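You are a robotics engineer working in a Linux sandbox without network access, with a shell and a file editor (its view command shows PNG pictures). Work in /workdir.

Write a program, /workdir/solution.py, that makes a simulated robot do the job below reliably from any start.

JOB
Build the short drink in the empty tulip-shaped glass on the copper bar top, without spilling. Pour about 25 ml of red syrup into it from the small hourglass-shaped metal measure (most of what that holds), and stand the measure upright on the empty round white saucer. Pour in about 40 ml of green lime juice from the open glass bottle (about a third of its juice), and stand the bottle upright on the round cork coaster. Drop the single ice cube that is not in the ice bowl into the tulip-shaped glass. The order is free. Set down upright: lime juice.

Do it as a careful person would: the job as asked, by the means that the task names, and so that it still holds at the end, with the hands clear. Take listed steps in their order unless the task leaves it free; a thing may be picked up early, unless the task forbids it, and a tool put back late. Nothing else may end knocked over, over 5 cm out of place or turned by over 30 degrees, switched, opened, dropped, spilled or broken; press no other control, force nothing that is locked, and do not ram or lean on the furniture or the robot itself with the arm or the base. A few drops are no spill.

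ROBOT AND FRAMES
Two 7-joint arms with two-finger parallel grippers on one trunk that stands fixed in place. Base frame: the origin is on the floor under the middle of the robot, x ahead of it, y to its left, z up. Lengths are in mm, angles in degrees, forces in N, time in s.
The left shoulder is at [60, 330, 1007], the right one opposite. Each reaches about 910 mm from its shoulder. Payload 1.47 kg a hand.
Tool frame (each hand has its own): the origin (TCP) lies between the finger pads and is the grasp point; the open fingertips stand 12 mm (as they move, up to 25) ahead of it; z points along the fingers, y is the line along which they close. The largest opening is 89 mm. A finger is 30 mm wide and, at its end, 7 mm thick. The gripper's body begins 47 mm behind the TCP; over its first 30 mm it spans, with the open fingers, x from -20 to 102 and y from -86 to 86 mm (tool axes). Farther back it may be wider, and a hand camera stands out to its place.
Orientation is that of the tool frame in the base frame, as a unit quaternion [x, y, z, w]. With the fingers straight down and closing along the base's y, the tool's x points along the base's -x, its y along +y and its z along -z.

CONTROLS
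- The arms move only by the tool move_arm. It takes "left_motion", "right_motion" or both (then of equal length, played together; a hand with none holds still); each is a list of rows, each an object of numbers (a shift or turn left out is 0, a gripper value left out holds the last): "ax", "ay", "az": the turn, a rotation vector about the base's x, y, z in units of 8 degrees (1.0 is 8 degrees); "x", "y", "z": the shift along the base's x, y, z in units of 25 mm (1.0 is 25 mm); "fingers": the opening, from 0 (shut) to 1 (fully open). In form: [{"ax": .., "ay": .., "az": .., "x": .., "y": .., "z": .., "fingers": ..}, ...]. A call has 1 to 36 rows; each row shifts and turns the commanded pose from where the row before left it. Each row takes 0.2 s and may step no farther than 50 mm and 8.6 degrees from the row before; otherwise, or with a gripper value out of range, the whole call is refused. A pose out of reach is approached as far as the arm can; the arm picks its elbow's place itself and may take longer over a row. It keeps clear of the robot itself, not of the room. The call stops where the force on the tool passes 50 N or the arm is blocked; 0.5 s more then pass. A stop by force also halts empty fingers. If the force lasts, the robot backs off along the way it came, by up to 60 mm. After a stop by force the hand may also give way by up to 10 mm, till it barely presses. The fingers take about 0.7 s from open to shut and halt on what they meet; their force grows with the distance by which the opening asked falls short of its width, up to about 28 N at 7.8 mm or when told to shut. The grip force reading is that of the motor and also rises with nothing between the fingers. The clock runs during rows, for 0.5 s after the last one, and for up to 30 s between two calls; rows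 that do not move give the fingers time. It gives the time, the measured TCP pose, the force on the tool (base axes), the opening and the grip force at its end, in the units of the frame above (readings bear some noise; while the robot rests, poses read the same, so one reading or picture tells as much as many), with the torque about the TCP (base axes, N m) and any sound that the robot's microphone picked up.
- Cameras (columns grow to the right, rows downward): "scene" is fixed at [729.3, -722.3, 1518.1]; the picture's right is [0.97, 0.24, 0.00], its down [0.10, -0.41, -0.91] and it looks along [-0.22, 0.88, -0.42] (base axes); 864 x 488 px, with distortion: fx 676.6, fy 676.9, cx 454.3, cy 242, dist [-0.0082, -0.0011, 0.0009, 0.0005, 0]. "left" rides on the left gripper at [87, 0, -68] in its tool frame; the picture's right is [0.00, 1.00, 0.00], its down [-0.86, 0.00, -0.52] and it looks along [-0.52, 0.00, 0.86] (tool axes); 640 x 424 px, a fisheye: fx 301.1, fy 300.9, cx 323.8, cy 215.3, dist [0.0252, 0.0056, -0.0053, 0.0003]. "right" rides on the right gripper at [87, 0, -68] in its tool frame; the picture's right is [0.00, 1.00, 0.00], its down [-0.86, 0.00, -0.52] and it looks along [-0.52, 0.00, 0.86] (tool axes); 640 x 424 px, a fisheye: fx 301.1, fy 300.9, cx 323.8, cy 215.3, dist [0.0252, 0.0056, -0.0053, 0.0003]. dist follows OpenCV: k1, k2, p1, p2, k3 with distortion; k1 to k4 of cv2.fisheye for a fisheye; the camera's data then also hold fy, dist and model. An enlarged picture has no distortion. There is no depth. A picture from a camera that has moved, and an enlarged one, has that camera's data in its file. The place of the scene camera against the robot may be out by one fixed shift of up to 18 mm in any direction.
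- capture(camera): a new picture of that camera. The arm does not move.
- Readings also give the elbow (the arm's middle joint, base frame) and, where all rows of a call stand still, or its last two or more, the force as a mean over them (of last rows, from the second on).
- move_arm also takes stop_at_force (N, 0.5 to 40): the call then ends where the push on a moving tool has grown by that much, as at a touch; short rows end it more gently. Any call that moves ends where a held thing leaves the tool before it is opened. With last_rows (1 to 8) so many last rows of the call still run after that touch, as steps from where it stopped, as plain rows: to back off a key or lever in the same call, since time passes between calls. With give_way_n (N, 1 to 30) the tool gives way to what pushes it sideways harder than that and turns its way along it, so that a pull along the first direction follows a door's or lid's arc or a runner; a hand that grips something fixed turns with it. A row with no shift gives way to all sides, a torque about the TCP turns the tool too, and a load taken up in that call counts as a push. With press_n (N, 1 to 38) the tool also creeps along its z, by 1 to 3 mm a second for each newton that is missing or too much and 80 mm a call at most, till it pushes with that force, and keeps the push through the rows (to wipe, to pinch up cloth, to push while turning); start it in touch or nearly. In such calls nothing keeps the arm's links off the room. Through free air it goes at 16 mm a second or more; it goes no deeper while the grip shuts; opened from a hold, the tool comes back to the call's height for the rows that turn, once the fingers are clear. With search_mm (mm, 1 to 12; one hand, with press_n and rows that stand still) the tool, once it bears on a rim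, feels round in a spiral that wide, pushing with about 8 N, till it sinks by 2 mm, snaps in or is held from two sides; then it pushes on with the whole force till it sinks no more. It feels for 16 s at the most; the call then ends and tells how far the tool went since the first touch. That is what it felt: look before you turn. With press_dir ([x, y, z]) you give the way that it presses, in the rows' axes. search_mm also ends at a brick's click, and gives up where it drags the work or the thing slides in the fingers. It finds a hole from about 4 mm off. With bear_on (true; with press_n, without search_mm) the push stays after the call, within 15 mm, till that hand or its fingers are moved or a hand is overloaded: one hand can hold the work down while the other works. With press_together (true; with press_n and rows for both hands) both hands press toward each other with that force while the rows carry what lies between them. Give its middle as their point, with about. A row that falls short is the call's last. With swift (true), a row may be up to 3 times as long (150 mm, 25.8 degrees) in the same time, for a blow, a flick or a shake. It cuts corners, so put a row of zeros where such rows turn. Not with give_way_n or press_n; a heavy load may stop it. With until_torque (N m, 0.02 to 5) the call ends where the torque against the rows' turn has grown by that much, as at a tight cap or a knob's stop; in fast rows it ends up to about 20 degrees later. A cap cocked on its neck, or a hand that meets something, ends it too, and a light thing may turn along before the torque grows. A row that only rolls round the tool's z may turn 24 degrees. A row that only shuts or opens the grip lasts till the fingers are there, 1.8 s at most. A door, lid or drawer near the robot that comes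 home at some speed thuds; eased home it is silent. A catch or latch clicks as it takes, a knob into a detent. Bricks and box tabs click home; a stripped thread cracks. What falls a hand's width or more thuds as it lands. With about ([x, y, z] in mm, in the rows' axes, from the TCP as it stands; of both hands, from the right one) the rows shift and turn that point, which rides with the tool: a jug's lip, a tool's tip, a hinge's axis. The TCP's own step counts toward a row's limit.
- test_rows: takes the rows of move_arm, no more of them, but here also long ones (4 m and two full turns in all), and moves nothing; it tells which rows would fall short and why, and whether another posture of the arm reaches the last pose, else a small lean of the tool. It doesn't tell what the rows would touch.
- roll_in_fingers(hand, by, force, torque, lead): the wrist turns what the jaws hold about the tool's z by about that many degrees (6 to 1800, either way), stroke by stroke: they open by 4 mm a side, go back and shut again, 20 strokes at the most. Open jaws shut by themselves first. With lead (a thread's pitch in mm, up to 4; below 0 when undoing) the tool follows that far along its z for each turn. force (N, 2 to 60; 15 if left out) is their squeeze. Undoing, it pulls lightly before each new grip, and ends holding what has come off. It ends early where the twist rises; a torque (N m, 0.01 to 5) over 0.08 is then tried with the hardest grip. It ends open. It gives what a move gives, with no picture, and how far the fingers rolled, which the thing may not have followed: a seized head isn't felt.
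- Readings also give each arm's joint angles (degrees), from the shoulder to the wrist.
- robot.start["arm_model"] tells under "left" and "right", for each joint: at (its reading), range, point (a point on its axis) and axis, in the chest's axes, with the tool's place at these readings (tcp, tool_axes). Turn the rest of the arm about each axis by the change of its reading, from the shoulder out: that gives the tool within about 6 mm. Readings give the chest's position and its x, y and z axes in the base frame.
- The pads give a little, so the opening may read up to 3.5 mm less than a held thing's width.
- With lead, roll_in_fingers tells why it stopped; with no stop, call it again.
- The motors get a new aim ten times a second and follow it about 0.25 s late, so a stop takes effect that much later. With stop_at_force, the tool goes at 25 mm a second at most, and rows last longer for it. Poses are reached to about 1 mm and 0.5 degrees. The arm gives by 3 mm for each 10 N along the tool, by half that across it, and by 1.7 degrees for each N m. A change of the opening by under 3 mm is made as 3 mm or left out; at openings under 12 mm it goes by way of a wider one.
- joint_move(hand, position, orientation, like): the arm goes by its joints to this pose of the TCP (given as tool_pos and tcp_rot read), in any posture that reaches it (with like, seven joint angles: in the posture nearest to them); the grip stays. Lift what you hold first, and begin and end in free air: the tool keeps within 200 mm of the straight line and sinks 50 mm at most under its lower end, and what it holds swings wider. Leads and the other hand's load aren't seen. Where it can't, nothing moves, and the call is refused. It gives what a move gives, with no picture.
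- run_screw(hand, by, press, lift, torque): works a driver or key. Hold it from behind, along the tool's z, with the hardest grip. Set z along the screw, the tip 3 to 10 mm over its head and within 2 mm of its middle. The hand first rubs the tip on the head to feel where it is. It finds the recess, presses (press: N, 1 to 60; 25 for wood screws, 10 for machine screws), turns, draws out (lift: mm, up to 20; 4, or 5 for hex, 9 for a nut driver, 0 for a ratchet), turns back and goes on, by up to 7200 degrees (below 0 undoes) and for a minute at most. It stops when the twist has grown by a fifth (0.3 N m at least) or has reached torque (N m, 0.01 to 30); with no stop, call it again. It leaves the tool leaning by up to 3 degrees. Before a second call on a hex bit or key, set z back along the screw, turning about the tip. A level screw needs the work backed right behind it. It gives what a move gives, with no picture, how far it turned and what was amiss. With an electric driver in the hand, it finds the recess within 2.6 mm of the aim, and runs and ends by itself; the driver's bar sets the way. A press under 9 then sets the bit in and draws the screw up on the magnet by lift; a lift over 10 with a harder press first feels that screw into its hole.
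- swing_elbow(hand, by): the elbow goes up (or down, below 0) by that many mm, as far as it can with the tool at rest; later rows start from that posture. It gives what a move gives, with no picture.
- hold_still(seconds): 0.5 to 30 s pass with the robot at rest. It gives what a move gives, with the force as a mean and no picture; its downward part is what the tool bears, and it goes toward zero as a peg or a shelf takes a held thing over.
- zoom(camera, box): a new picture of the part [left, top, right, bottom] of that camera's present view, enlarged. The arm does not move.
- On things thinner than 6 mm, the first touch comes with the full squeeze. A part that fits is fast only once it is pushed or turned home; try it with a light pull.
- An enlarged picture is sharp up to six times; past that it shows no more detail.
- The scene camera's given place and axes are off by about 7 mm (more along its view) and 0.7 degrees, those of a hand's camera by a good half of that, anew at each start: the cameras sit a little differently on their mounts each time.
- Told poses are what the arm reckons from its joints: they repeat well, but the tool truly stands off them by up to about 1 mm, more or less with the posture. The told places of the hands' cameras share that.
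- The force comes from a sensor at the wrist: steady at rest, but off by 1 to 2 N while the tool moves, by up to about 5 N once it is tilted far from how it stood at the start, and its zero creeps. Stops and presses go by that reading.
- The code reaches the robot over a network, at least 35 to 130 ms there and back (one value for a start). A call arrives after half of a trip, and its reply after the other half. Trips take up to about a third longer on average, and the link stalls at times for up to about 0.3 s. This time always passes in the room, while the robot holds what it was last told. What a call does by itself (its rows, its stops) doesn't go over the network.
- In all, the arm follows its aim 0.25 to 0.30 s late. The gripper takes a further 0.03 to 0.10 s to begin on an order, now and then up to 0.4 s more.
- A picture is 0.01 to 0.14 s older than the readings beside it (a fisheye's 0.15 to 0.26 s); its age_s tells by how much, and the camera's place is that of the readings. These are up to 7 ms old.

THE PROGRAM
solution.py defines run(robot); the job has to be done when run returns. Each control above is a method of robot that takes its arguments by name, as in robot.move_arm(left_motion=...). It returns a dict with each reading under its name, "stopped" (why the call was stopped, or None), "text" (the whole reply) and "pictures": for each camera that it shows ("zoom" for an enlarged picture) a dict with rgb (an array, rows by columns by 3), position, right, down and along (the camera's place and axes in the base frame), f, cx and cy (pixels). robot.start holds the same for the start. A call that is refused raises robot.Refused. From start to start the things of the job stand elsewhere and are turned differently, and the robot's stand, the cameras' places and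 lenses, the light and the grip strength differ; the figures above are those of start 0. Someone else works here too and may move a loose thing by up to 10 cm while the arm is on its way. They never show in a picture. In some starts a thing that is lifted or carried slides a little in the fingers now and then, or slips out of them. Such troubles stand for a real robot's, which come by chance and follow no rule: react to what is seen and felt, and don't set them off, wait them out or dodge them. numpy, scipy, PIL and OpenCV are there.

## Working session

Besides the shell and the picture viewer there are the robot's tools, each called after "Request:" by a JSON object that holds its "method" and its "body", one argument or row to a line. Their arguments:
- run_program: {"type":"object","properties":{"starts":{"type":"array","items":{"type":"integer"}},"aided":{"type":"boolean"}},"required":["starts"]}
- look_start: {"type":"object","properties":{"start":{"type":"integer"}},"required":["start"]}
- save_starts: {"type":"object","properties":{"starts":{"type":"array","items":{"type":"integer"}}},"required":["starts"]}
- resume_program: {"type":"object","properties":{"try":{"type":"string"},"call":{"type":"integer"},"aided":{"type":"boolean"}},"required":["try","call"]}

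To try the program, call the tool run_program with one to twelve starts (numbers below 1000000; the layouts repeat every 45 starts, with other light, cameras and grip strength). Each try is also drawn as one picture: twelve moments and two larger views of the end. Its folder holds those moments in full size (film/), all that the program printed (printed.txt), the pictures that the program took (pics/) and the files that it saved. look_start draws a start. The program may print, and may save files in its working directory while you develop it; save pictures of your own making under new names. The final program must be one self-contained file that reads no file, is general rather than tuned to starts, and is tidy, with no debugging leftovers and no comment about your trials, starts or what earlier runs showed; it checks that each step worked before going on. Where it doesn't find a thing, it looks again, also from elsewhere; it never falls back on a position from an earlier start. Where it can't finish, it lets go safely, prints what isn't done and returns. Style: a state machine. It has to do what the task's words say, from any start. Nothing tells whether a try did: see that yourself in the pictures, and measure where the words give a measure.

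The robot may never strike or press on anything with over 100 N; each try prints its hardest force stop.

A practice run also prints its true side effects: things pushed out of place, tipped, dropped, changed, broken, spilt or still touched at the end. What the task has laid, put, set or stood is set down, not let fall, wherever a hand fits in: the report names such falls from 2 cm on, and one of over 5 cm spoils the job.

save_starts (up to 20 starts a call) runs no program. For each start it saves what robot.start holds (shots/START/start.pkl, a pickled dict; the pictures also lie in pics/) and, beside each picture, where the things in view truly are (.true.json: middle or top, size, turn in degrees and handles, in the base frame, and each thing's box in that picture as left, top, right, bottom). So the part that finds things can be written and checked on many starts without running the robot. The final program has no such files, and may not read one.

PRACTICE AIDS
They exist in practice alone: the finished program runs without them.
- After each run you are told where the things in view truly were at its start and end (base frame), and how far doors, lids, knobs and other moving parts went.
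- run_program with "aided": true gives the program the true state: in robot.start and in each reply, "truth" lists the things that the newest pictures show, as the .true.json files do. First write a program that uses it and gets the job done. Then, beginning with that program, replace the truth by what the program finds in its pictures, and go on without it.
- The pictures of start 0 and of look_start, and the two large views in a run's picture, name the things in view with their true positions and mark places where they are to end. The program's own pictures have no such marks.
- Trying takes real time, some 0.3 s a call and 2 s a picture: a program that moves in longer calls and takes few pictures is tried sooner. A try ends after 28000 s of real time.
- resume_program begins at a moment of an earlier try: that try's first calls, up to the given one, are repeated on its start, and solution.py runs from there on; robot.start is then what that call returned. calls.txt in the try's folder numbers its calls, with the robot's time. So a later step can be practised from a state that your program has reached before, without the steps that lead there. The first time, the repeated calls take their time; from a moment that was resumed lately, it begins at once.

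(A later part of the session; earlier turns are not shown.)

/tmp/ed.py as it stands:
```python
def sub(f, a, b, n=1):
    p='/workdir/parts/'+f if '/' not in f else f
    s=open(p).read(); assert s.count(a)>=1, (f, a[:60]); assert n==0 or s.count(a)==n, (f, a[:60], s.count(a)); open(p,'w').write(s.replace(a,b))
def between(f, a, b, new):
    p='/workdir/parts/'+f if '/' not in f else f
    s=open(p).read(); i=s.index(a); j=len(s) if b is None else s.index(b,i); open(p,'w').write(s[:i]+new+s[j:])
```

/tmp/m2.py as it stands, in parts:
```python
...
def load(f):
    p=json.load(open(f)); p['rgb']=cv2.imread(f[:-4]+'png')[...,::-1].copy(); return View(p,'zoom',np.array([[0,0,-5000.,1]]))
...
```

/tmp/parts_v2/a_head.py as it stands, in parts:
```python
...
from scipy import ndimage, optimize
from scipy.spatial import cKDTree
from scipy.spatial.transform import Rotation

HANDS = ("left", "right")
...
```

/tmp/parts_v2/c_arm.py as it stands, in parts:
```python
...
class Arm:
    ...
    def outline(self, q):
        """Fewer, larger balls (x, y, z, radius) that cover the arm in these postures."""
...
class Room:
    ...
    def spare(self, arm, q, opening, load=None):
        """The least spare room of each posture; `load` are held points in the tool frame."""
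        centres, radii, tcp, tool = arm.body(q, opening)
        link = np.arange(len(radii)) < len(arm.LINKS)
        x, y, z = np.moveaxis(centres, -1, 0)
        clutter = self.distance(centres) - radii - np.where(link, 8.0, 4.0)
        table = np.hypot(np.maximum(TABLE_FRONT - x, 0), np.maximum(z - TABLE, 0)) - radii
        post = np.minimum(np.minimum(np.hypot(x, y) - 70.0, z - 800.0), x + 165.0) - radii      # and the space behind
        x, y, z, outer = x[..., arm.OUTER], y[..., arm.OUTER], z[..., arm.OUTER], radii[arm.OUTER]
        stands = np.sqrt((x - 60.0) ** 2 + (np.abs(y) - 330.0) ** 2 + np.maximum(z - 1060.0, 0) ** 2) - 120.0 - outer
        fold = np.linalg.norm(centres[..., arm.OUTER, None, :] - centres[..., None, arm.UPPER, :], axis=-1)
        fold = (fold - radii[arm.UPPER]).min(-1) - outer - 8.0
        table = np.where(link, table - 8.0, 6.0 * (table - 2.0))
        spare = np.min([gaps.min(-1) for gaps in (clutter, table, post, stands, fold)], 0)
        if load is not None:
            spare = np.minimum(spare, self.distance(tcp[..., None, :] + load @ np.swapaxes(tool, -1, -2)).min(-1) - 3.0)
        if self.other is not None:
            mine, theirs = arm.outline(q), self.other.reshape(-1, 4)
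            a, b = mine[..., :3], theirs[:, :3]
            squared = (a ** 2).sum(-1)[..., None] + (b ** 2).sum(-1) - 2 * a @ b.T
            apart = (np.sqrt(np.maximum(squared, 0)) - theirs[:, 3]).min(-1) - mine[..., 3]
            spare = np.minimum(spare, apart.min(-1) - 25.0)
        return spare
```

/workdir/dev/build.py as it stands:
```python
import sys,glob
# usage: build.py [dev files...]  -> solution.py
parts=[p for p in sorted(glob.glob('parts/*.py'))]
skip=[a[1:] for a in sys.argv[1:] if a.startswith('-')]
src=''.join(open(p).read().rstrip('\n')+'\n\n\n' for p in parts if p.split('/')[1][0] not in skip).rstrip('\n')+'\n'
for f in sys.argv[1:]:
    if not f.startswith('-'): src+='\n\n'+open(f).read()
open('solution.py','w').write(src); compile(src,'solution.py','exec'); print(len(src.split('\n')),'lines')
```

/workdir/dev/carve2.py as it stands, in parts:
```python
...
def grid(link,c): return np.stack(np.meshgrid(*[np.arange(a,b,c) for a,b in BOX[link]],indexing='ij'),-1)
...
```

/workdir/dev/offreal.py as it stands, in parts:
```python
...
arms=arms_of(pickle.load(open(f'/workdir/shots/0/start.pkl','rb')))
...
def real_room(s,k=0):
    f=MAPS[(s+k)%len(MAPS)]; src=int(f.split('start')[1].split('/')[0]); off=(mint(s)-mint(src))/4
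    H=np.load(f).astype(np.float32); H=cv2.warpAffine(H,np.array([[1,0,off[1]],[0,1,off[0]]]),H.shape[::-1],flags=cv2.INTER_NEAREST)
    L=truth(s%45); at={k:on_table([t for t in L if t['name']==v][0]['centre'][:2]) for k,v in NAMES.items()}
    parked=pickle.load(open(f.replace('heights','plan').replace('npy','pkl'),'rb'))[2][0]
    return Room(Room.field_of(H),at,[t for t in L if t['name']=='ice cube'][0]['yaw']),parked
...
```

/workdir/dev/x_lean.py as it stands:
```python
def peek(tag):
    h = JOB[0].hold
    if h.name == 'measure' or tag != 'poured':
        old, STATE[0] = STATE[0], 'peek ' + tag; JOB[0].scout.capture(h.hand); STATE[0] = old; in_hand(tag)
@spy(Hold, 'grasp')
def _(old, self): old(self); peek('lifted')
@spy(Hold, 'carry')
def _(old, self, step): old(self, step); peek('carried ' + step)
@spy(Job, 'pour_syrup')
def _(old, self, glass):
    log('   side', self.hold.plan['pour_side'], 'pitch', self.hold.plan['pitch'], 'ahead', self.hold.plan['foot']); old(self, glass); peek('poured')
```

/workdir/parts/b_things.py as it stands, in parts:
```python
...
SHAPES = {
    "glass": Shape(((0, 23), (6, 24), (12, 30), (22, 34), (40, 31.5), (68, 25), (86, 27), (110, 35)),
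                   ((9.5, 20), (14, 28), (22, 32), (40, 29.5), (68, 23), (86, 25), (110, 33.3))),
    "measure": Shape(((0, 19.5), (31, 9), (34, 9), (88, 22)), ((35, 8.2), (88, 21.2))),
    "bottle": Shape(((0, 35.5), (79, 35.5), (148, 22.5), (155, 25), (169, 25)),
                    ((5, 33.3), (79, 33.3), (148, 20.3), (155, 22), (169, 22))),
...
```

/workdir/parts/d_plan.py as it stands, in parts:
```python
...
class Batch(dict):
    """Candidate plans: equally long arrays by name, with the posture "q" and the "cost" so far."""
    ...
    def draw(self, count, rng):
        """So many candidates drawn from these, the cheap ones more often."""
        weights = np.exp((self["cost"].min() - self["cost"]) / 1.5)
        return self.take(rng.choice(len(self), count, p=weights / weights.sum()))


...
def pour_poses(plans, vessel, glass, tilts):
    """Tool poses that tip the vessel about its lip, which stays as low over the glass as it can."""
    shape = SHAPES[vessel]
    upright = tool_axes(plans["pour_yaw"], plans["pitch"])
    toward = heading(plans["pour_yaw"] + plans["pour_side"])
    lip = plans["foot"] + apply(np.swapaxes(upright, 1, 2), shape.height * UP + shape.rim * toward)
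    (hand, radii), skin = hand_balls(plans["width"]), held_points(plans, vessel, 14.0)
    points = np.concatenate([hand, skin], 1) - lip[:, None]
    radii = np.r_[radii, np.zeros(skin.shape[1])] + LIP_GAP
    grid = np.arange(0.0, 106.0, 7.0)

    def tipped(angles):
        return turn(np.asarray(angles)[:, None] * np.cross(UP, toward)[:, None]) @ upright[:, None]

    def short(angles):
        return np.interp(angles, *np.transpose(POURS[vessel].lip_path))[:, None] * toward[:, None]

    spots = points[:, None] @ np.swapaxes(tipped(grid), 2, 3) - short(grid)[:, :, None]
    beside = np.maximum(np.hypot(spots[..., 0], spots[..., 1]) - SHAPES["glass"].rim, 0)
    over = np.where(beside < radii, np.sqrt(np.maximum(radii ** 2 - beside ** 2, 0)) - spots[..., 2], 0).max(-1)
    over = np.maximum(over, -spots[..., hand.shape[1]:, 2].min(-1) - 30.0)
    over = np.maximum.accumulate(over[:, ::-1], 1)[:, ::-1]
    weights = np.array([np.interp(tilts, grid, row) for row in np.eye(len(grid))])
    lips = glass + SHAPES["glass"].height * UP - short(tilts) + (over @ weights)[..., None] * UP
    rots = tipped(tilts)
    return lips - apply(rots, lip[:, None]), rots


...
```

```bash
cd /workdir; export OMP_NUM_THREADS=1 OPENBLAS_NUM_THREADS=1; cat > /tmp/e5.py <<'EOF'
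exec(open('/tmp/ed.py').read())
between('d_plan.py','''    spots = points[:, None] @ np.swapaxes(tipped(grid)''','''    weights =''','''    def least_height(angle):
        spots = points @ np.swapaxes(tipped([angle])[:, 0], 1, 2) - short([angle])
        beside = np.maximum(np.hypot(spots[..., 0], spots[..., 1]) - SHAPES["glass"].rim, 0)
        lift = np.where(beside < radii, np.sqrt(np.maximum(radii ** 2 - beside ** 2, 0)) - spots[..., 2], 0)
        return np.maximum(lift.max(-1), -spots[:, hand.shape[1]:, 2].min(-1) - 30.0)

    over = np.maximum.accumulate([least_height(angle) for angle in grid[::-1]])[::-1].T
''')
between('c_arm.py','''            mine, theirs = arm.outline(q)''','''        return spare''','''            mine, theirs = arm.outline(q).astype(np.float32), self.other.reshape(-1, 4).astype(np.float32)
            for *centre, radius in np.moveaxis(mine, (-2, -1), (0, 1))[..., None]:
                apart = np.sqrt(sum((a - b) ** 2 for a, b in zip(centre, theirs.T))) - theirs[:, 3] - radius
                spare = np.minimum(spare, apart.min(-1) - 25.0)
''')
EOF
cat > /tmp/cmp.py <<'EOF'
import sys; sys.argv=sys.argv[:1]
exec(open('/workdir/dev/offreal.py').read())
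room,parked=real_room(1); arm=arms['left']; rng=np.random.default_rng(1)
q=arm.seeds[:9000].reshape(3000,3,7); r=replace(room,other=arms['right'].outline(arms['right'].seeds[5]))
t=time.time(); s=r.spare(arm,q,60.); t1=time.time()-t; s1=r.spare(arm,q[0,0],60.)
P=Batch(pour_yaw=rng.uniform(-90,90,900),pitch=rng.uniform(17,30,900),pour_side=np.zeros(900),foot=np.tile([-30.,0,27],(900,1)),width=np.full(900,27.),cost=np.zeros(900))
t=time.time(); pp=pour_poses(P,'measure',room.things['glass'],[0,20,40,62.]); print(t1,time.time()-t,s1)
f='/tmp/cmp.pkl'
if os.path.exists(f): a,b=pickle.load(open(f,'rb')); print(np.abs(a-s).max(),np.abs(b[0]-pp[0]).max())
else: pickle.dump((s,pp),open(f,'wb'))
EOF
rm -f /tmp/cmp.pkl; python3 /tmp/cmp.py; python3 /tmp/e5.py; python3 /tmp/cmp.py; python3 /tmp/mem.py
```

```text
0.26831674575805664 0.058206796646118164 27.221007393514455
0.19540977478027344 0.0483546257019043 27.221007393514455
9.844254915947204e-05 0.0
base 122 126
room 154 214
grasps 1602 75
pours 92 56
set 40 72
grasps 369 75
pours 89 55
set 40 68
```

```bash
cd /workdir; export OMP_NUM_THREADS=1 OPENBLAS_NUM_THREADS=1; cat > /tmp/e6.py <<'EOF'
exec(open('/tmp/ed.py').read())
between('c_arm.py','''            mine, theirs = arm.outline(q)''','''        return spare''','''            theirs = self.other.reshape(-1, 4)
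            for ball in np.moveaxis(arm.outline(q), -2, 0):
                apart = (cdist(ball[..., :3].reshape(-1, 3), theirs[:, :3]) - theirs[:, 3]).min(1)
                spare = np.minimum(spare, apart.reshape(spare.shape) - ball[..., 3] - 25.0)
''')
sub('a_head.py','from scipy.spatial import cKDTree\n','from scipy.spatial import cKDTree\nfrom scipy.spatial.distance import cdist\n')
EOF
python3 /tmp/e6.py; python3 /tmp/cmp.py; grep -H "MOVED" runs/*/log.txt | cut -c1-150 | head -20; ls -d runs/0[4-6]* | wc -l; sed -i "s/sed_placeholder//" dev/x_job.py; python3 dev/build.py dev/x_job.py dev/x_lean.py
```

```text
0.1924595832824707 0.0460667610168457 27.221007393514455
5.6274984672199935e-11 0.0
runs/012_start1/log.txt:   69    MOVED [3] spirit measure [456.0, 192.0, 984.0] [456.0, 193.0, 1009.0]
runs/012_start1/log.txt:   90    MOVED [5] spirit measure [456.0, 193.0, 1009.0] [456.0, 192.0, 1114.0]
runs/012_start1/log.txt:  105    MOVED [7] spirit measure [456.0, 192.0, 1114.0] [476.0, 128.0, 1114.0]
runs/012_start1/log.txt:  120    MOVED [8] spirit measure [476.0, 128.0, 1114.0] [495.0, 62.0, 1114.0]
runs/012_start1/log.txt:  136    MOVED [10] spirit measure [495.0, 62.0, 1114.0] [476.0, 127.0, 1114.0]
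runs/012_start1/log.txt:  149    MOVED [11] spirit measure [476.0, 127.0, 1114.0] [456.0, 192.0, 1114.0]
runs/012_start1/log.txt:  162    MOVED [13] spirit measure [456.0, 191.0, 1114.0] [495.0, 62.0, 1114.0]
runs/012_start1/log.txt:  175    MOVED [15] spirit measure [495.0, 62.0, 1114.0] [456.0, 192.0, 1114.0]
runs/012_start1/log.txt:  186    MOVED [17] spirit measure [456.0, 192.0, 1114.0] [495.0, 63.0, 1115.0]
runs/012_start1/log.txt:  196    MOVED [19] spirit measure [495.0, 62.0, 1114.0] [457.0, 192.0, 1113.0]
runs/012_start1/log.txt:  205    MOVED [21] spirit measure [457.0, 192.0, 1113.0] [495.0, 62.0, 1114.0]
runs/012_start1/log.txt:  213    MOVED [23] spirit measure [495.0, 62.0, 1114.0] [456.0, 192.0, 1115.0]
runs/018_start1/log.txt:  263    MOVED [3] lime juice bottle [491.0, -19.0, 1144.0] [438.0, 28.0, 1076.0]
runs/018_start1/log.txt:  278    MOVED [4] lime juice bottle [438.0, 28.0, 1076.0] [440.0, 25.0, 1081.0]
runs/018_start1/log.txt:  353    MOVED [8] lime juice bottle [440.0, 25.0, 1080.0] [473.0, -25.0, 1143.0]
runs/018_start1/log.txt:  368    MOVED [13] lime juice bottle [473.0, -24.0, 1143.0] [439.0, 28.0, 1077.0]
runs/018_start1/log.txt:  382    MOVED [14] lime juice bottle [439.0, 28.0, 1077.0] [439.0, 26.0, 1081.0]
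runs/018_start1/log.txt:  455    MOVED [18] lime juice bottle [439.0, 26.0, 1081.0] [473.0, -25.0, 1144.0]
runs/018_start1/log.txt:  466    MOVED [23] lime juice bottle [473.0, -25.0, 1144.0] [439.0, 28.0, 1076.0]
runs/018_start1/log.txt:  478    MOVED [24] lime juice bottle [439.0, 28.0, 1076.0] [439.0, 25.0, 1083.0]
88
2095 lines
```

```bash
cd /workdir && ls parts dev && wc -l parts/*.py && awk 'length>120' parts/*.py && python3 /tmp/unused.py; cat dev/x_job.py dev/x_lean.py
```

```text
dev:
base.py
build.py
cam.py
carve.py
carve2.py
crop.py
draw.py
env.py
hull.py
ikfit.py
kin.py
last.sh
lay.py
lay2.py
links.pkl
mont.py
nullfit.py
nullfit2.py
offjob.py
offplan.py
offreal.py
p.py
shots.py
solution_clean_v1.py
solution_clean_v2.py
static.py
variant.json
verify.py
x_common.py
x_drip.py
x_e1.py
x_e2.py
x_e3.py
x_exp.py
x_from.py
x_hand.py
x_inj.py
x_inj2.py
x_job.py
x_lean.py
x_lift.py
x_lift2.py
x_null.py
x_pour.py
x_resume1.py
x_shoot.py
x_stop.py
x_syr.py

parts:
a_head.py
b_things.py
c_arm.py
d_plan.py
e_rig.py
f_view.py
g_survey.py
h_scout.py
i_job.py
    91 parts/a_head.py
   163 parts/b_things.py
   225 parts/c_arm.py
   377 parts/d_plan.py
   199 parts/e_rig.py
   254 parts/f_view.py
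   156 parts/g_survey.py
   100 parts/h_scout.py
   378 parts/i_job.py
  1943 total
never loaded: ['_', '__init__', '__len__', 'bring', 'deliver', 'drop', 'give_up', 'plane']
_ {'R'}
EXTRA {'job'}
clutter {'plane'}
undefined: set()
import pickle, sys, time, traceback
NAMES = {'glass':'tulip glass','measure':'spirit measure','bottle':'lime juice bottle','cube':'ice cube','coaster':'coaster','saucer':'saucer'}
LOG = open('log.txt', 'w'); T0 = time.time(); NCALL = [0]; TRUTH = {}; SHOTS = []; JOB = []; STEPS = []
np.set_printoptions(precision=1, suppress=True, linewidth=200)
def log(*a): print('%4.0f #%d t%.1f' % (time.time()-T0, NCALL[0], JOB[0].rig.state['clock'] if JOB else 0), *a, file=LOG, flush=True)
def foot_of(n):
    t = TRUTH.get(NAMES[n]); return None if t is None else np.r_[t['centre'][:2], t['foot_top_z'][0]]
def note_truth(r):
    for t in r.get('truth', []):
        key = t['name'] if t['name'] in NAMES.values() else (t['name'], round(t['centre'][0], -1), round(t['centre'][1], -1))
        if key == 'ice cube' and t['centre'][2] > 975 and t['centre'][1] < -700: continue
        held = NAMES[JOB[0].hold.name] if JOB and JOB[0].hold else None
        if key in NAMES.values() and key in TRUTH and np.linalg.norm(np.subtract(t['centre'], TRUTH[key]['centre'])) > 2.5 and key not in (held, 'ice cube'): log('   MOVED', key, TRUTH[key]['centre'], t['centre'])
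        TRUTH[key] = t
def spy(owner, name):
    def deco(f):
        old = owner[name] if isinstance(owner, dict) else getattr(owner, name)
        new = lambda *a, **k: f(old, *a, **k)
        owner.__setitem__(name, new) if isinstance(owner, dict) else setattr(owner, name, new)
    return deco
G = run.__globals__
@spy(Rig, 'call')
def _(old, self, control, **k):
    try: r = old(self, control, **k)
    except Trouble as e: log('   refused', str(e)[:160]); raise
    note_truth(r); NCALL[0] += 1
    JOINTS.append((NCALL[0], control, k, {h: (self.joints(h), *self.pose(h), self.opening(h), self.state[h+'_gripper_force']) for h in HANDS}))
    extra = [x for x in r['text'].split('\n') if x and not x.startswith(('right_', 'chest', 'left_', 'clock', 'left joints allow', 'right joints allow')) and control not in ('capture', 'zoom')]
    extra = [x[:130] for x in extra if 'as much as was asked' not in x]
    if extra: log('   ', control, extra)
    return r
@spy(Rig, 'joint_step')
def _(old, self, hand, q):
    q0 = self.joints(hand); off = old(self, hand, q); STEPS.append((hand, q0, q, self.joints(hand), off))
    if off > 25: log('   step', hand, 'to', np.degrees(q), 'got', np.degrees(self.joints(hand)), 'off %.0f' % off)
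    return off
@spy(Scout, 'view')
def _(old, self, hand, picture):
    v = old(self, hand, picture); h = JOB[0].hold
    SHOTS.append(dict(picture, hand=hand, state=STATE[0], call=NCALL[0], clock=self.rig.state['clock'], balls=v.balls, poses={s: self.rig.pose(s) for s in HANDS},
        truth={k: TRUTH.get(n) for k, n in NAMES.items()}, hold=h and (h.name, h.hand, {k: h.plan[k][0] for k in ('foot', 'pitch') if len(h.plan)})))
    return v
@spy(Scout, 'aim')
def _(old, self, hand, eye, *a):
    ok = old(self, hand, eye, *a)
    if not ok: log('   no aim', hand, eye)
    return ok
@spy(Scout, 'watch')
def _(old, self, hand, targets, room, balls, outlines):
    old(self, hand, targets, room, balls, outlines); p, R = self.rig.pose(hand); eye = p+R@CAMERA_AT; d = eye-targets.mean(0)
    log('   watch', hand, 'away %.0f elev %.0f from %.0f hidden %.2f' % (np.linalg.norm(d), np.degrees(np.arcsin(unit(d)[2])), bearing(d), hidden_share(eye[None], targets, room, balls)[0]))
@spy(G, 'fit_standing')
def _(old, views, name, foot, *a, **k):
    r = old(views, name, foot, *a, **k)
    if k.get('reach', 0) > 10 and not (STATE[0] == 'pour' and sys._getframe(3).f_code.co_name == 'poured' and r[2] > 0.22): log('   confirm', name, 'match %.2f' % r[2], 'off', (r[0]-foot)[:2], 'err', None if foot_of(name) is None else (r[0]-foot_of(name))[:2])
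    return r
@spy(G, 'fit_sunk')
def _(old, view, name, foot):
    r = old(view, name, foot); t = TRUTH.get(NAMES[name])
    log('   sunk %.1f' % r, *(() if t is None else ('true %.1f' % (foot[2]+SHAPES[name].height/2-t['centre'][2]),)))
    return r
@spy(Gauge, 'poured')
def _(old, self, view):
    z0 = self.level; r = old(self, view); h = JOB[0].hold; R = JOB[0].rig.pose(h.hand)[1]
    log('   level %.1f -> %.1f, poured %.1f ml, was due %.1f' % (z0, self.level, r, JOB[0].to_pour[h.name]))
    return r
@spy(Rig, 'play')
def _(old, self, hand, places, rots, **k):
    arm = self.arms[hand]; q0 = self.joints(hand); r = old(self, hand, places, rots, **k)
    if not r:
        q = arm.follow(q0[None], np.array(places)[None], np.array(rots)[None])[0][0, -1]; d = np.linalg.norm(arm.forward(q)[0]-arm.forward(self.joints(hand))[0], axis=1).max()
        if d > 20: log('   drift %.0f from' % d, np.degrees(q0).round(), 'thought', np.degrees(q).round(), 'got', np.degrees(self.joints(hand)).round())
    return r
def in_hand(tag):
    h = JOB[0].hold; t = TRUTH.get(NAMES[h.name]); p, R = JOB[0].rig.pose(h.hand); up = tool_axes(0.0, h.plan['pitch'][0])[2]
    if t: log('   in hand', tag, 'tilt', t['tilt'], 'middle off', (t['centre']-p)@R-h.plan['foot'][0]-up*SHAPES[h.name].height/2, 'w %.1f F %.0f' % (JOB[0].rig.opening(h.hand), JOB[0].rig.state[h.hand+'_gripper_force']))
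@spy(G, 'cube_share')
def _(old, *a):
    r = old(*a); log('   cube share %.2f' % r); return r
TOPS = []
@spy(G, 'drink_top')
def _(old, *a):
    r = old(*a); TOPS.append(r)
    if STATE[0] == 'drop' and len(TOPS) > 1: log('   top changed %.2f, pale before %.2f after %.2f' % (np.mean(np.abs(r-TOPS[-2]).max(1) > 0.2), *(np.mean(t[:, 1] > np.percentile(t[:, 1], 20)+0.5) for t in TOPS[-2:])))
    return r
@spy(Sweep, 'find')
def _(old, self, name, *a):
    r = old(self, name, *a); log('   find', name, r and r[0], 'err', None if r is None or foot_of(name) is None else (r[0]-foot_of(name))[:2]); return r
@spy(Sweep, 'clutter')
def _(old, self, things):
    H = old(self, things); HEIGHTS[0] = H.astype(np.uint16); np.save('heights%d.npy' % NCALL[0], H.astype(np.float16)); return H
@spy(G, 'plan_moves')
def _(old, *a):
    mv = old(*a); pickle.dump((a[1].things, a[1].cube_yaw, a[2:5]), open('plan%d.pkl' % NCALL[0], 'wb'))
    log('   plan', ' | '.join(f"{m.name[0]}{m.hand[0].upper()}{'P' if m.pours else ''}>{'S' if m.spot is None else m.spot[:2].astype(int)} w{m.plan['width'][0]:.0f} p{m.plan['pitch'][0]:.0f} c{m.plan['cost'][0]:.1f}" for m in mv or [])); return mv
@spy(Rig, 'lower')
def _(old, self, hand, place, rot):
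    old(self, hand, place, rot); log('   lowered', self.pose(hand)[0]-place)
STATE = ['']; HEIGHTS = [None]; SNAPS = {}; JOINTS = []
def plain(b): return None if b is None else {k: np.array(v) for k, v in b.items()}
def snapshot(job, state):
    h = job.hold
    SNAPS[NCALL[0]] = pickle.dumps(dict(state=state, heights=HEIGHTS[0], room=job.room and (job.room.things, job.room.cube_yaw), errors=job.scout.errors, rests=job.scout.rests,
        job={k: v for k, v in vars(job).items() if k not in ('rig', 'scout', 'room', 'moves', 'hold', 'survey')},
        moves=[(m.name, m.pours, m.spot, m.hand, plain(m.plan)) for m in job.moves or []],
        hold=h and {k: plain(v) if k in ('plan', 'hint') else v for k, v in vars(h).items() if k not in ('rig', 'scout', 'room', 'pace')}))
    pickle.dump(SNAPS, open('snaps.pkl', 'wb'))
def _state(name):
    @spy(Job, name)
    def _(old, self):
        snapshot(self, name); STATE[0] = name; h = self.hold; log(name.upper(), *((h.name, h.hand, 'width %.1f' % self.rig.opening(h.hand)) if h else ()))
        try: return old(self)
        except Trouble as e: log('  TROUBLE', e); raise
for _s in State:
    if _s is not State.DONE: _state(_s.name.lower())
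def run(robot):
    job = MAKE(robot); JOB.append(job); note_truth(robot.start)
    try:
        job.run(); log('END', job.to_pour, job.to_stand); EXTRA(job)
    except Exception: log(traceback.format_exc()[-900:]); raise
    finally:
        pickle.dump((SHOTS, job.scout.errors, TRUTH, STEPS), open('shots.pkl', 'wb')); pickle.dump(JOINTS, open('joints.pkl', 'wb'))
def EXTRA(job): pass
def MAKE(robot): return Job(robot)
def peek(tag):
    h = JOB[0].hold
    if h.name == 'measure' or tag != 'poured':
        old, STATE[0] = STATE[0], 'peek ' + tag; JOB[0].scout.capture(h.hand); STATE[0] = old; in_hand(tag)
@spy(Hold, 'grasp')
def _(old, self): old(self); peek('lifted')
@spy(Hold, 'carry')
def _(old, self, step): old(self, step); peek('carried ' + step)
@spy(Job, 'pour_syrup')
def _(old, self, glass):
    log('   side', self.hold.plan['pour_side'], 'pitch', self.hold.plan['pitch'], 'ahead', self.hold.plan['foot']); old(self, glass); peek('poured')
```

```bash
cd /workdir && cat parts/a_head.py parts/i_job.py
```

```text
"""Builds a short drink: syrup from the measure, lime juice from the bottle, one ice cube.

The hand cameras survey the bar top, a sampling planner picks the arm, the grasp and the way
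for each step, and the free hand watches the level in the glass while the other one pours.
Lengths are in mm, volumes in ml, angles in degrees (joint angles in radians).
"""
import heapq
import itertools
from contextlib import suppress
from dataclasses import dataclass, replace
from enum import Enum, auto
from functools import cached_property

import cv2
import numpy as np
from scipy import ndimage, optimize
from scipy.spatial import cKDTree
from scipy.spatial.distance import cdist
from scipy.spatial.transform import Rotation

HANDS = ("left", "right")
OTHER = dict(zip(HANDS, HANDS[::-1]))
TABLE = 940.0                       # height of the bar top
TABLE_FRONT = 310.0                 # nothing of the bar lies nearer to the robot
TALLEST = 265.0                     # nothing on the bar top is taller
STAND_HEIGHT = 6.0                  # of the coaster, and of the well of the saucer
UP = np.array([0.0, 0.0, 1.0])
MAX_OPENING = 89.0


class Trouble(Exception):
    """A step did not work out."""


class NoWay(Trouble):
    """No free way was found for an arm."""


# ---------------------------------------------------------------- geometry

def unit(v):
    return v / np.linalg.norm(v, axis=-1, keepdims=True)


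def heading(yaw, pitch=0.0):
    """Unit vectors with this compass direction that point `pitch` below the level."""
    a, p = np.broadcast_arrays(np.radians(yaw), np.radians(pitch))
    return np.stack([np.cos(a) * np.cos(p), np.sin(a) * np.cos(p), -np.sin(p)], -1)


def bearing(v):
    return np.degrees(np.arctan2(v[..., 1], v[..., 0]))


def wrap(angle):
    return (angle + 180.0) % 360.0 - 180.0


def tool_axes(yaw, pitch):
    """Tool orientation: fingers along the heading, closing level, camera on top."""
    z, x = heading(yaw, pitch), heading(yaw, np.asarray(pitch) - 90.0)
    return np.stack([x, np.cross(z, x), z], -1)


def turn(rotvec):
    """Rotation matrices of rotation vectors given in degrees."""
    rotvec = np.asarray(rotvec, float)
    flat = Rotation.from_rotvec(rotvec.reshape(-1, 3), degrees=True).as_matrix()
    return flat.reshape(rotvec.shape + (3,))


def turn_between(start, end):
    """Rotation vectors (degrees, base axes) that take one orientation to the other."""
    m = end @ np.swapaxes(start, -1, -2)
    return Rotation.from_matrix(m.reshape(-1, 3, 3)).as_rotvec(degrees=True).reshape(m.shape[:-1])


def apply(matrix, v):
    return (matrix @ v[..., None])[..., 0]


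def as_balls(centres, radii):
    """A list of balls (x, y, z, radius)."""
    return np.concatenate([centres, np.broadcast_to(radii, centres.shape[:-1])[..., None]], -1).reshape(-1, 4)


def on_table(xy, height=0.0):
    xy = np.asarray(xy, float)
    return np.concatenate([xy, (np.zeros(xy.shape[:-1]) + TABLE + height)[..., None]], -1)


# ---------------------------------------------------------------- one hold of a thing

class Hold:
    """Carries out one move: takes the thing up, carries it, tips it and lets it go, with the other hand watching."""

    def __init__(self, rig, scout, room, move):
        self.rig, self.scout, self.room = rig, scout, room
        self.name, self.pours, self.spot, self.hand, self.plan = move.name, move.pours, move.spot, move.hand, move.plan
        self.hint, self.watcher, self.origin = move.plan, OTHER[move.hand], room.things[move.name]
        self.pace = BRIMFUL if move.name == "measure" else STEADY
        self.width = None       # between the fingers, while the thing is off its support
        self.retreat = None     # the opening and the place that get the hand clear, while it is round a standing thing
        self.trail = []         # the places of its foot, and the headings of the hand, that it has been carried through

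    def planner(self, effort=0.3):
        room = replace(self.room, other=self.rig.outline(self.watcher))
        return Planner(self.rig.arms[self.hand], room, effort, self.hint)

    def present(self):
        """The plan, to be continued from where the arm is now."""
        place, rot = self.rig.pose(self.hand)
        return Batch(self.plan, q=self.rig.joints(self.hand)[None], cost=np.zeros(1),
                     at=place + self.plan["foot"] @ rot.T, yaw=bearing(rot[None, :, 1]) + 90.0)

    def replan(self, pours, spot):
        """Plans the rest of the move anew; tells whether there is a way."""
        for effort in (0.3, 1.5):
            planner, plans = self.planner(effort), self.present()
            plans = planner.set_downs(planner.pours(plans, self.name) if pours else plans, self.name, spot)
            if len(plans):
                self.plan = self.hint = plans.best()
                return True
        return False

    def reach(self):
        """Takes the open hand near the thing and makes sure that it is there."""
        plan, opening = self.plan, self.plan["opening"][0]
        self.rig.fingers(self.hand, opening, opening)
        self.rig.travel(self.hand, plan["ready_q"][0], self.planner().room)
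        foot, yaw = confirm(self.scout.capture(self.hand), self.name, self.origin, self.room.cube_yaw, 6.0)
        self.origin = self.room.things[self.name] = (self.origin + foot) / 2
        plan["grasp_yaw"] = plan["grasp_yaw"] + yaw - self.room.cube_yaw
        self.plan = self.planner().approaches(plan, self.name, self.rig.joints(self.hand))
        if not len(self.plan):
            raise NoWay(f"no free way in to the {self.name}")

    def grasp(self):
        place, rot = upright_pose(self.plan, self.origin, self.plan["grasp_yaw"])
        ready, opening, width = place + self.plan["way_in"], self.plan["opening"][0], self.plan["width"][0]
        self.retreat = opening, ready
        self.rig.glide(self.hand, ready, rot, CAREFUL)
        self.rig.glide(self.hand, place, rot, CAREFUL)
        self.rig.fingers(self.hand, *np.arange(min(width + 9.0, opening), width - 9.0, -3.2), 0.0, 0.0)
        if abs(self.rig.opening(self.hand) - width) > 5.0:
            raise Trouble(f"the fingers did not close on the {self.name}")
        self.width, self.retreat = self.rig.opening(self.hand), None
        self.trail.append((self.origin + HOVER * UP, self.plan["grasp_yaw"]))
        self.glide(place + HOVER * UP, rot, self.pace)

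    def glide(self, places, rots, pace):
        self.rig.glide(self.hand, places, rots, pace)
        if abs(self.rig.opening(self.hand) - self.width) > 5.0:
            raise Trouble(f"the {self.name} slipped in the fingers")

    def carry(self, step):
        """Carries the thing along a planned way, coming to rest at each corner."""
        places, rots = (np.concatenate(part) for part in zip(*carry_keys(self.plan, step)))
        for leg in (slice(1, 2), slice(2, 4), slice(4, 5)):
            self.glide(places[leg], rots[leg], self.pace)
            self.trail += zip(self.plan[step + "_feet"][0, leg], self.plan[step + "_yaws"].T[leg])

    def watch(self, name, heights, path=None, halt=0.0):
        """Has the other hand look at a thing at these heights; gives the thing's foot as that hand's camera has it.

        It keeps out of this arm's coming path, and sees past the arm both now and at a halt so far along that path.
        """
        arm, foot, postures = self.rig.arms[self.hand], self.room.things[name], self.rig.joints(self.hand)[None]
        if path:
            postures = np.r_[postures, arm.follow(postures, path[0][None], path[1][None])[0][0]]
        centres, radii, tcp, tool = arm.body(postures, self.rig.opening(self.hand))
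        load = tcp[:, None] + held_points(self.plan, self.name)[0] @ np.swapaxes(tool, 1, 2)
        halts = [0, round(halt * (len(postures) - 1))]
        balls = np.r_[as_balls(centres[halts], radii), as_balls(load[halts], 8.0)]
        outlines = np.concatenate([arm.outline(postures), as_balls(load.mean(1), 100.0)[:, None]], 1)[::4]
        targets = foot + np.concatenate([SHAPES[name].ring(height) for height in heights])
        self.scout.watch(self.watcher, targets, self.room.without(name, self.name), balls, outlines)
        return confirm(self.close_up(name), name, foot, slack=10.0)[0]

    def close_up(self, name):
        shape = SHAPES[name]
        return self.scout.close_up(self.watcher, self.room.things[name] + shape.height / 2 * UP, 40.0 + shape.radius)

    def rest_watcher(self):
        load = np.r_[self.rig.pose(self.hand)[0] + 30.0 * UP, 110.0]
        self.scout.rest(self.watcher, replace(self.scout.sky, other=np.r_[self.rig.outline(self.hand), [load]]))

    def check_sag(self):
        """Has the watching camera make sure that the vessel has not sunk in the fingers."""
        place, rot = self.rig.pose(self.hand)
        foot = place + rot @ self.plan["foot"][0]
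        view = self.scout.close_up(self.watcher, foot + SHAPES[self.name].height / 2 * UP, 130.0)
        sunk = fit_sunk(view, self.name, foot)
        if sunk > 8.0:
            self.plan["foot"] = self.plan["foot"] - sunk * UP @ rot
            raise Trouble(f"the {self.name} has sunk in the fingers")

    def tipped(self, tilts):
        places, rots = pour_poses(self.plan, self.name, self.room.things["glass"], tilts)
        return places[0], rots[0]

    def tip(self, start, end, pace):
        self.glide(*self.tipped(np.linspace(start, end, 13)[1:]), pace)

    def set_down(self):
        """Lowers the thing till it bears, and lets go."""
        place, rot = upright_pose(self.plan, self.plan["stand_at"], self.plan["stand_yaw"])
        self.rig.lower(self.hand, place[0], rot[0])
        self.let_go()

    def let_go(self):
        self.room.things[self.name] = self.plan["stand_at"][0]
        self.width, self.retreat = None, (self.plan["release"][0], self.rig.pose(self.hand)[0] + self.plan["way_out"])
        self.back_off()

    def back_off(self):
        (opening, place), width = self.retreat, self.rig.opening(self.hand)
        self.rig.fingers(self.hand, *np.minimum([width + 3.0, width + 7.0, opening, opening], opening))
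        self.retreat = None
        self.rig.glide(self.hand, place, self.rig.pose(self.hand)[1][None], CAREFUL)

    def put_back(self):
        """Takes the thing back the way that it came, higher if it has sunk in the fingers, and stands it down."""
        shape, width = SHAPES[self.name], self.rig.opening(self.hand)
        held_at = -self.plan["foot"][0] @ tool_axes(0.0, self.plan["pitch"][0])[2]
        heights = np.arange(held_at, shape.height)
        now_at = heights[np.argmin(np.abs(2 * shape.radius_at(heights) - width))]
        sunk = now_at - held_at if abs(width - self.width) > 3.0 else 0.0
        self.width = width
        self.rig.shift(self.hand, sunk * UP, self.pace)
        while self.trail:
            foot, yaw = self.trail[-1]
            self.glide(*upright_pose(self.plan, foot + sunk * UP, yaw), self.pace)
            self.trail.pop()
        self.plan.update(stand_at=self.origin[None], stand_yaw=self.plan["grasp_yaw"], release=self.plan["opening"],
                         way_out=self.plan["way_in"])
        self.set_down()

    def abandon(self):
        """Ends the move after a setback, with the hand empty and clear."""
        if self.width is not None:
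            self.rig.wait(1.0)
            if self.rig.opening(self.hand) > 12.0:
                self.rest_watcher()
                self.put_back()
            else:
                place = self.rig.pose(self.hand)[0]
                self.room.things[self.name] = on_table(self.present()["at"][0, :2])
                self.width, self.retreat = None, (self.plan["opening"][0], place + self.plan["way_in"])
        if self.retreat is not None:
            self.back_off()


# ---------------------------------------------------------------- the job

class State(Enum):
    SURVEY = auto()
    PLAN = auto()
    TAKE = auto()
    BRING = auto()
    POUR = auto()
    DELIVER = auto()
    STAND = auto()
    DROP = auto()
    RECOVER = auto()
    GIVE_UP = auto()
    DONE = auto()


class Job:
    """The state machine: each state is the method of that name, which gives the next state or raises Trouble."""

    MOST_SETBACKS = 7
    LEAST_FLOW = 7.5    # ml that a further degree of tilt gives at the least, once the juice runs

    def __init__(self, robot):
        self.rig = Rig(robot)
        self.scout = Scout(self.rig)
        self.room, self.moves, self.hold = None, [], None
        self.to_pour = {name: pour.amount for name, pour in POURS.items()}
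        self.to_stand = set(TASKS)
        self.level = 0.0        # of the drink, as it was last seen

    def run(self):
        state, setbacks = State.SURVEY, 0
        while state is not State.DONE:
            try:
                state = getattr(self, state.name.lower())()
            except Trouble as trouble:
                print(f"Setback in state {state.name}: {trouble}.")
                setbacks += 4 if state in (State.SURVEY, State.PLAN) else 1
                state = State.RECOVER if setbacks < self.MOST_SETBACKS else State.GIVE_UP

    def survey(self):
        """Finds the things and the clutter, from other places again while something is missing."""
        last, found = self.room.things if self.room else {}, {}
        for scatter in (1.0, 2.0, 2.0):
            sweep = Sweep(self.scout.survey(scatter))
            for name in (name for name in LOOKS if not found.get(name)):
                let_go_in_glass = name == "cube" and name in last and np.hypot(*(last[name] - last["glass"])[:2]) < 40.0
                if let_go_in_glass and found["glass"] and sweep.cube_in(found["glass"][0], self.level):
                    self.to_stand.discard(name)
                if name != "cube" or name in self.to_stand:
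                    stands = [found[stand][0] for stand in ("coaster", "saucer") if name in POURS and found[stand]]
                    found[name] = sweep.find(name, stands, last.get(name))
                else:
                    found.pop(name, None)
            if all(found.values()):
                break
        else:
            raise Trouble("not found: " + ", ".join(name for name in found if not found[name]))
        things = {name: foot for name, (foot, _) in found.items()}
        self.room = Room(Room.field_of(sweep.clutter(things)), things, found.get("cube", (None, 0.0))[1])
        for name in POURS:
            stands = name not in self.to_pour and np.hypot(*(things[name] - things[TASKS[name].stand])[:2]) < 15.0
            self.to_stand = self.to_stand - {name} if stands else self.to_stand | {name}
        return State.PLAN if self.to_stand else State.DONE

    def plan(self):
        """Seeks the moves that do the rest of the job, harder and with less margin while it finds none."""
        resting = {hand: self.rig.outline(hand) for hand in HANDS}
        for effort in (1.0, 2.0, 2.5):
            self.moves = plan_moves(self.rig.arms, self.room, resting, self.to_pour, self.to_stand, effort)
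            if self.moves:
                return State.TAKE
            self.room = self.room.eased(4.0)
        raise NoWay("no way was found to do the job")

    def take(self):
        self.hold = Hold(self.rig, self.scout, self.room.eased(3.0), self.moves.pop(0))
        self.hold.reach()
        self.hold.grasp()
        return State.BRING if self.hold.pours else State.DELIVER

    def bring(self):
        """Brings the vessel to the glass, in a posture from which it can be tipped."""
        hold = self.hold
        for _ in range(3):
            if not hold.replan(True, hold.spot):
                break
            hold.carry("pour")
            if len(hold.planner().tips(hold.present(), hold.name)):
                return State.POUR
        raise NoWay(f"no way to pour from the {hold.name}")

    def pour(self):
        """Pours while the other hand's camera gauges the drink."""
        hold, pour = self.hold, POURS[self.hold.name]
        path = hold.tipped(np.linspace(0, pour.most_tilt, 13)[1:])
        glass = hold.watch("glass", (38.0, 60.0), path, pour.pause_tilt / pour.most_tilt)
        if TASKS[hold.name].sag:
            hold.check_sag()
        (self.pour_syrup if hold.name == "measure" else self.pour_juice)(glass)
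        if self.to_pour[hold.name] > pour.slack:
            raise Trouble(f"the {hold.name} gave about {self.to_pour[hold.name]:.0f} ml too little")
        del self.to_pour[hold.name]
        hold.pace = STEADY
        hold.rest_watcher()
        return State.DELIVER

    def gauged(self, gauge):
        poured = gauge.poured(self.hold.close_up("glass"))
        self.level = gauge.level
        return poured

    def pour_syrup(self, glass):
        """Tips the measure at a stroke, as syrup would creep down its side."""
        hold, shape, pour, due = self.hold, SHAPES["measure"], POURS["measure"], self.to_pour["measure"]
        gauge = Gauge(hold.close_up("glass"), glass, self.level)
        keeps = shape.holds(0.0) - (pour.amount - due)
        for _ in range(3):
            if self.to_pour["measure"] <= pour.slack:
                break
            keeps -= self.to_pour["measure"]
            tilt = min(shape.tilt_for(keeps) + 0.5, pour.most_tilt)
            try:
                self.rig.play(hold.hand, *hold.tipped(tilt * np.array([0.13, 0.42, 0.74, 1.0])), swift=True)
                self.rig.wait(1.5)
            finally:
                hold.tip(tilt, 0.0, BRISK)
            self.rig.wait(1.0)
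            self.to_pour["measure"] = due - self.gauged(gauge)
            if self.level == 0:
                raise Trouble("the syrup does not show in the glass")

    def pour_juice(self, glass):
        """Tips the bottle in short pours, each a little farther, and gauges the drink at rest between them."""
        hold, pour, due, poured, tilt = self.hold, POURS["bottle"], self.to_pour["bottle"], 0.0, 83.0
        try:
            hold.tip(0.0, pour.pause_tilt, STEADY)
            gauge = Gauge(hold.close_up("glass"), glass, self.level)
            while due - poured > pour.slack and tilt < pour.most_tilt:
                step = min(np.clip((due - poured) / 15.0, 0.5, 1.4), pour.most_tilt - tilt)
                tilt += step
                try:
                    hold.tip(pour.pause_tilt, tilt, GENTLE)
                    self.rig.wait(2.5)
                finally:
                    hold.tip(tilt, pour.pause_tilt, CAREFUL)
                poured = max(self.gauged(gauge), poured + self.LEAST_FLOW * step * (poured > 5.0))
                self.to_pour["bottle"] = due - poured
        finally:
            hold.tip(pour.pause_tilt, 0.0, BRISK)

    def deliver(self):
        """Carries the thing to over its stand, or a spot."""
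        if not self.hold.replan(False, self.hold.spot):
            raise NoWay(f"no way on with the {self.hold.name}")
        self.hold.carry("stand")
        return State.DROP if self.hold.name == "cube" and self.hold.spot is None else State.STAND

    def stand(self):
        hold, stand = self.hold, TASKS[self.hold.name].stand
        if hold.spot is None:
            hold.watch(stand, (SHAPES[stand].height,))
            hold.rest_watcher()
        hold.set_down()
        view = self.scout.capture(hold.hand)
        _, yaw = confirm(view, hold.name, self.room.things[hold.name], hold.plan["stand_yaw"][0], 14.0)
        if hold.name == "cube":
            self.room = replace(self.room, cube_yaw=yaw)
        return self.finish()

    def drop(self):
        hold = self.hold
        place, rot = upright_pose(hold.plan, hold.plan["stand_at"], hold.plan["stand_yaw"])
        places, rots = pose_path([(place, rot), (place + hold.plan["way_out"], rot)], [4])
        glass = hold.watch("glass", (38.0,), (places[0], rots[0]), 1.0)
        before = drink_top(hold.close_up("glass"), glass, self.level)
        hold.glide(place, rot, CAREFUL)
        hold.let_go()
        self.rig.wait(1.0)
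        change = np.abs(drink_top(hold.close_up("glass"), glass, self.level) - before).max(1)
        if np.mean(change > 0.2) < CUBE_SHARE:
            raise Trouble("the cube does not show in the glass")
        del self.room.things["cube"]
        hold.rest_watcher()
        return self.finish()

    def finish(self):
        """Ends a move that has worked."""
        if self.hold.spot is None:
            self.to_stand.remove(self.hold.name)
        self.hold = None
        self.rest()
        return State.TAKE if self.moves else State.DONE

    def rest(self):
        for hand in HANDS:
            self.scout.rest(hand, replace(self.room or self.scout.sky, other=self.rig.outline(OTHER[hand])))

    def recover(self):
        if self.hold:
            self.hold.abandon()
            self.hold = None
        self.rest()
        return State.SURVEY

    def give_up(self):
        with suppress(Trouble):
            self.recover()
        left = [f"pouring from the {name}" for name in self.to_pour]
        left += [f"getting the {name} to the {TASKS[name].stand}" for name in TASKS if name in self.to_stand]
        print("Not done: " + (", ".join(left) or "checking the result") + ".")
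        return State.DONE


def run(robot):
    Job(robot).run()
```

```bash
cd /workdir && python3 dev/build.py dev/x_job.py dev/x_lean.py && python3 -c "import ast;ast.parse(open('solution.py').read())" && wc -l solution.py; cat /tmp/sm.py; cat dev/verify.py; free -m
```

```text
2095 lines
2094 solution.py
import sys,glob,re
for d in sorted(glob.glob(f'/workdir/runs/{sys.argv[1]}_*'),key=lambda d:int(d.split('start')[1])):
    L=open(d+'/log.txt').read().split('\n'); print('==',d.split('start')[1],L[-2][:5],'s')
    rises=[]; 
    for l in L:
        if re.search('plan |TROUBLE|MOVED|drift|step |cube share|Trace|Error|refused',l): print('  ',l[:190])
        m=re.search(r'level (\S+) -> (\S+), poured (\S+)',l)
        if m: rises.append(m.group(3) if m.group(1)!='0.0' else '['+m.group(3)+']')
    j=[float(r) for r in rises if r[0]!='[']
    print('   rises',*rises,'| elev',*[l.split('elev')[1].split()[0]+'/'+l.split()[-1] for l in L if ' watch ' in l],'| sunk',*[l.split('sunk')[1] for l in L if '  sunk' in l],'| top',*[l.split('changed')[1][:5] for l in L if 'top changed' in l],'| min match',min([float(re.search(r'match (\S+)',l).group(1)) for l in L if 'confirm' in l] or [0]),
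      '| tilt',*[l.split('tilt')[1].split()[0] for l in L if 'in hand' in l and 'tilt' in l])
# usage: verify.py RUNNO [start:x,y ...]  -> levels measured from the try's own enlarged pictures, and a montage
import sys,json
args=sys.argv[1:]
exec(open('/workdir/dev/env.py').read())
from lay import truth
moved={int(a.split(':')[0]):[float(v) for v in a.split(':')[1].split(',')] for a in args[1:] if ':' in a}
only=[int(a) for a in args[1:] if ':' not in a]
def load(f):
    p=json.load(open(f)); p['rgb']=cv2.imread(f[:-4]+'png')[...,::-1].copy(); return View(p,'zoom',np.array([[0,0,-5000.,1]]))
def crop(v,foot,text):
    im=v.rgb[...,::-1].copy(); G=SHAPES['glass']
    arc=heading(bearing(foot-v.position)+np.array([-12.,12.]))
    for z in (15,20,25,30,35,40):
        a,b=v.project(foot+z*UP+G.bore_at(max(z,17))*arc).astype(int); cv2.line(im,tuple(a),tuple(b),(255,255,0) if z%10 else (0,255,0),1)
    c=v.project(foot+32*UP); h=v.focal[0]*46/np.linalg.norm(foot-v.position)
    im=cv2.warpAffine(im,np.array([[1,0,h-c[0]],[0,1,h-c[1]]]),(int(2*h),int(2*h))); im=cv2.resize(im,(210,210),interpolation=cv2.INTER_AREA)
    cv2.putText(im,text,(3,14),0,0.45,(255,255,255),1); return im
rows=[]
for d in sorted(glob.glob(f'/workdir/runs/{args[0]}_*'),key=lambda d:int(d.split('start')[1])):
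    s=int(d.split('start')[1])
    if only and s not in only: continue
    g=on_table(moved.get(s,[t for t in truth(s%45) if t['name']=='tulip glass'][0]['centre'][:2]))
    groups=[]
    for f in sorted(glob.glob(d+'/pics/*zoom.json')):
        v=load(f)
        if groups and np.linalg.norm(groups[-1][-1].position-v.position)<1: groups[-1].append(v)
        else: groups.append([v])
    level=0.; out=[]; ims=[]; G=SHAPES['glass']
    for grp in groups:
        if len(grp)<3: continue
        foot,_,m=fit_standing([grp[0]],'glass',g,reach=18.)
        if m<0.16: continue
        sag=abs(grp[1].focal[0]/grp[0].focal[0]-1)>0.15
        if level and not sag:
            ims.append(crop(grp[-1],foot,f'{s} cube')); continue
        grp=grp[2:] if sag else grp[1:]
        try:
            gauge=Gauge(grp[0],foot,level); ml=[gauge.poured(v) for v in grp[1:]]
        except Trouble as e: out.append(str(e)); continue
        if not ml: continue
        level=gauge.level; out.append(('juice' if sag else 'syrup')+' %.1f->%.1f mm: '%(gauge.start,level)+' '.join('%.0f'%x for x in ml))
        ims.append(crop(grp[-1],foot,f'{s} %.0f ml, {level+MENISCUS:.1f}'%ml[-1]))
    print(s,' | '.join(out),'| total %.0f'%G.volume_at(level),flush=True)
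    rows+=(ims+[np.zeros((210,210,3),np.uint8)]*3)[:3] if len(ims)<=3 else [ims[0],*ims[-2:]]
rows+=[np.zeros((210,210,3),np.uint8)]*(-len(rows)%6)
cv2.imwrite('/workdir/view/a.png',np.vstack([np.hstack(rows[i:i+6]) for i in range(0,len(rows),6)]))
               total        used        free      shared  buff/cache   available
Mem:            3984         357        3322          13         538        3627
Swap:              0           0           0
```

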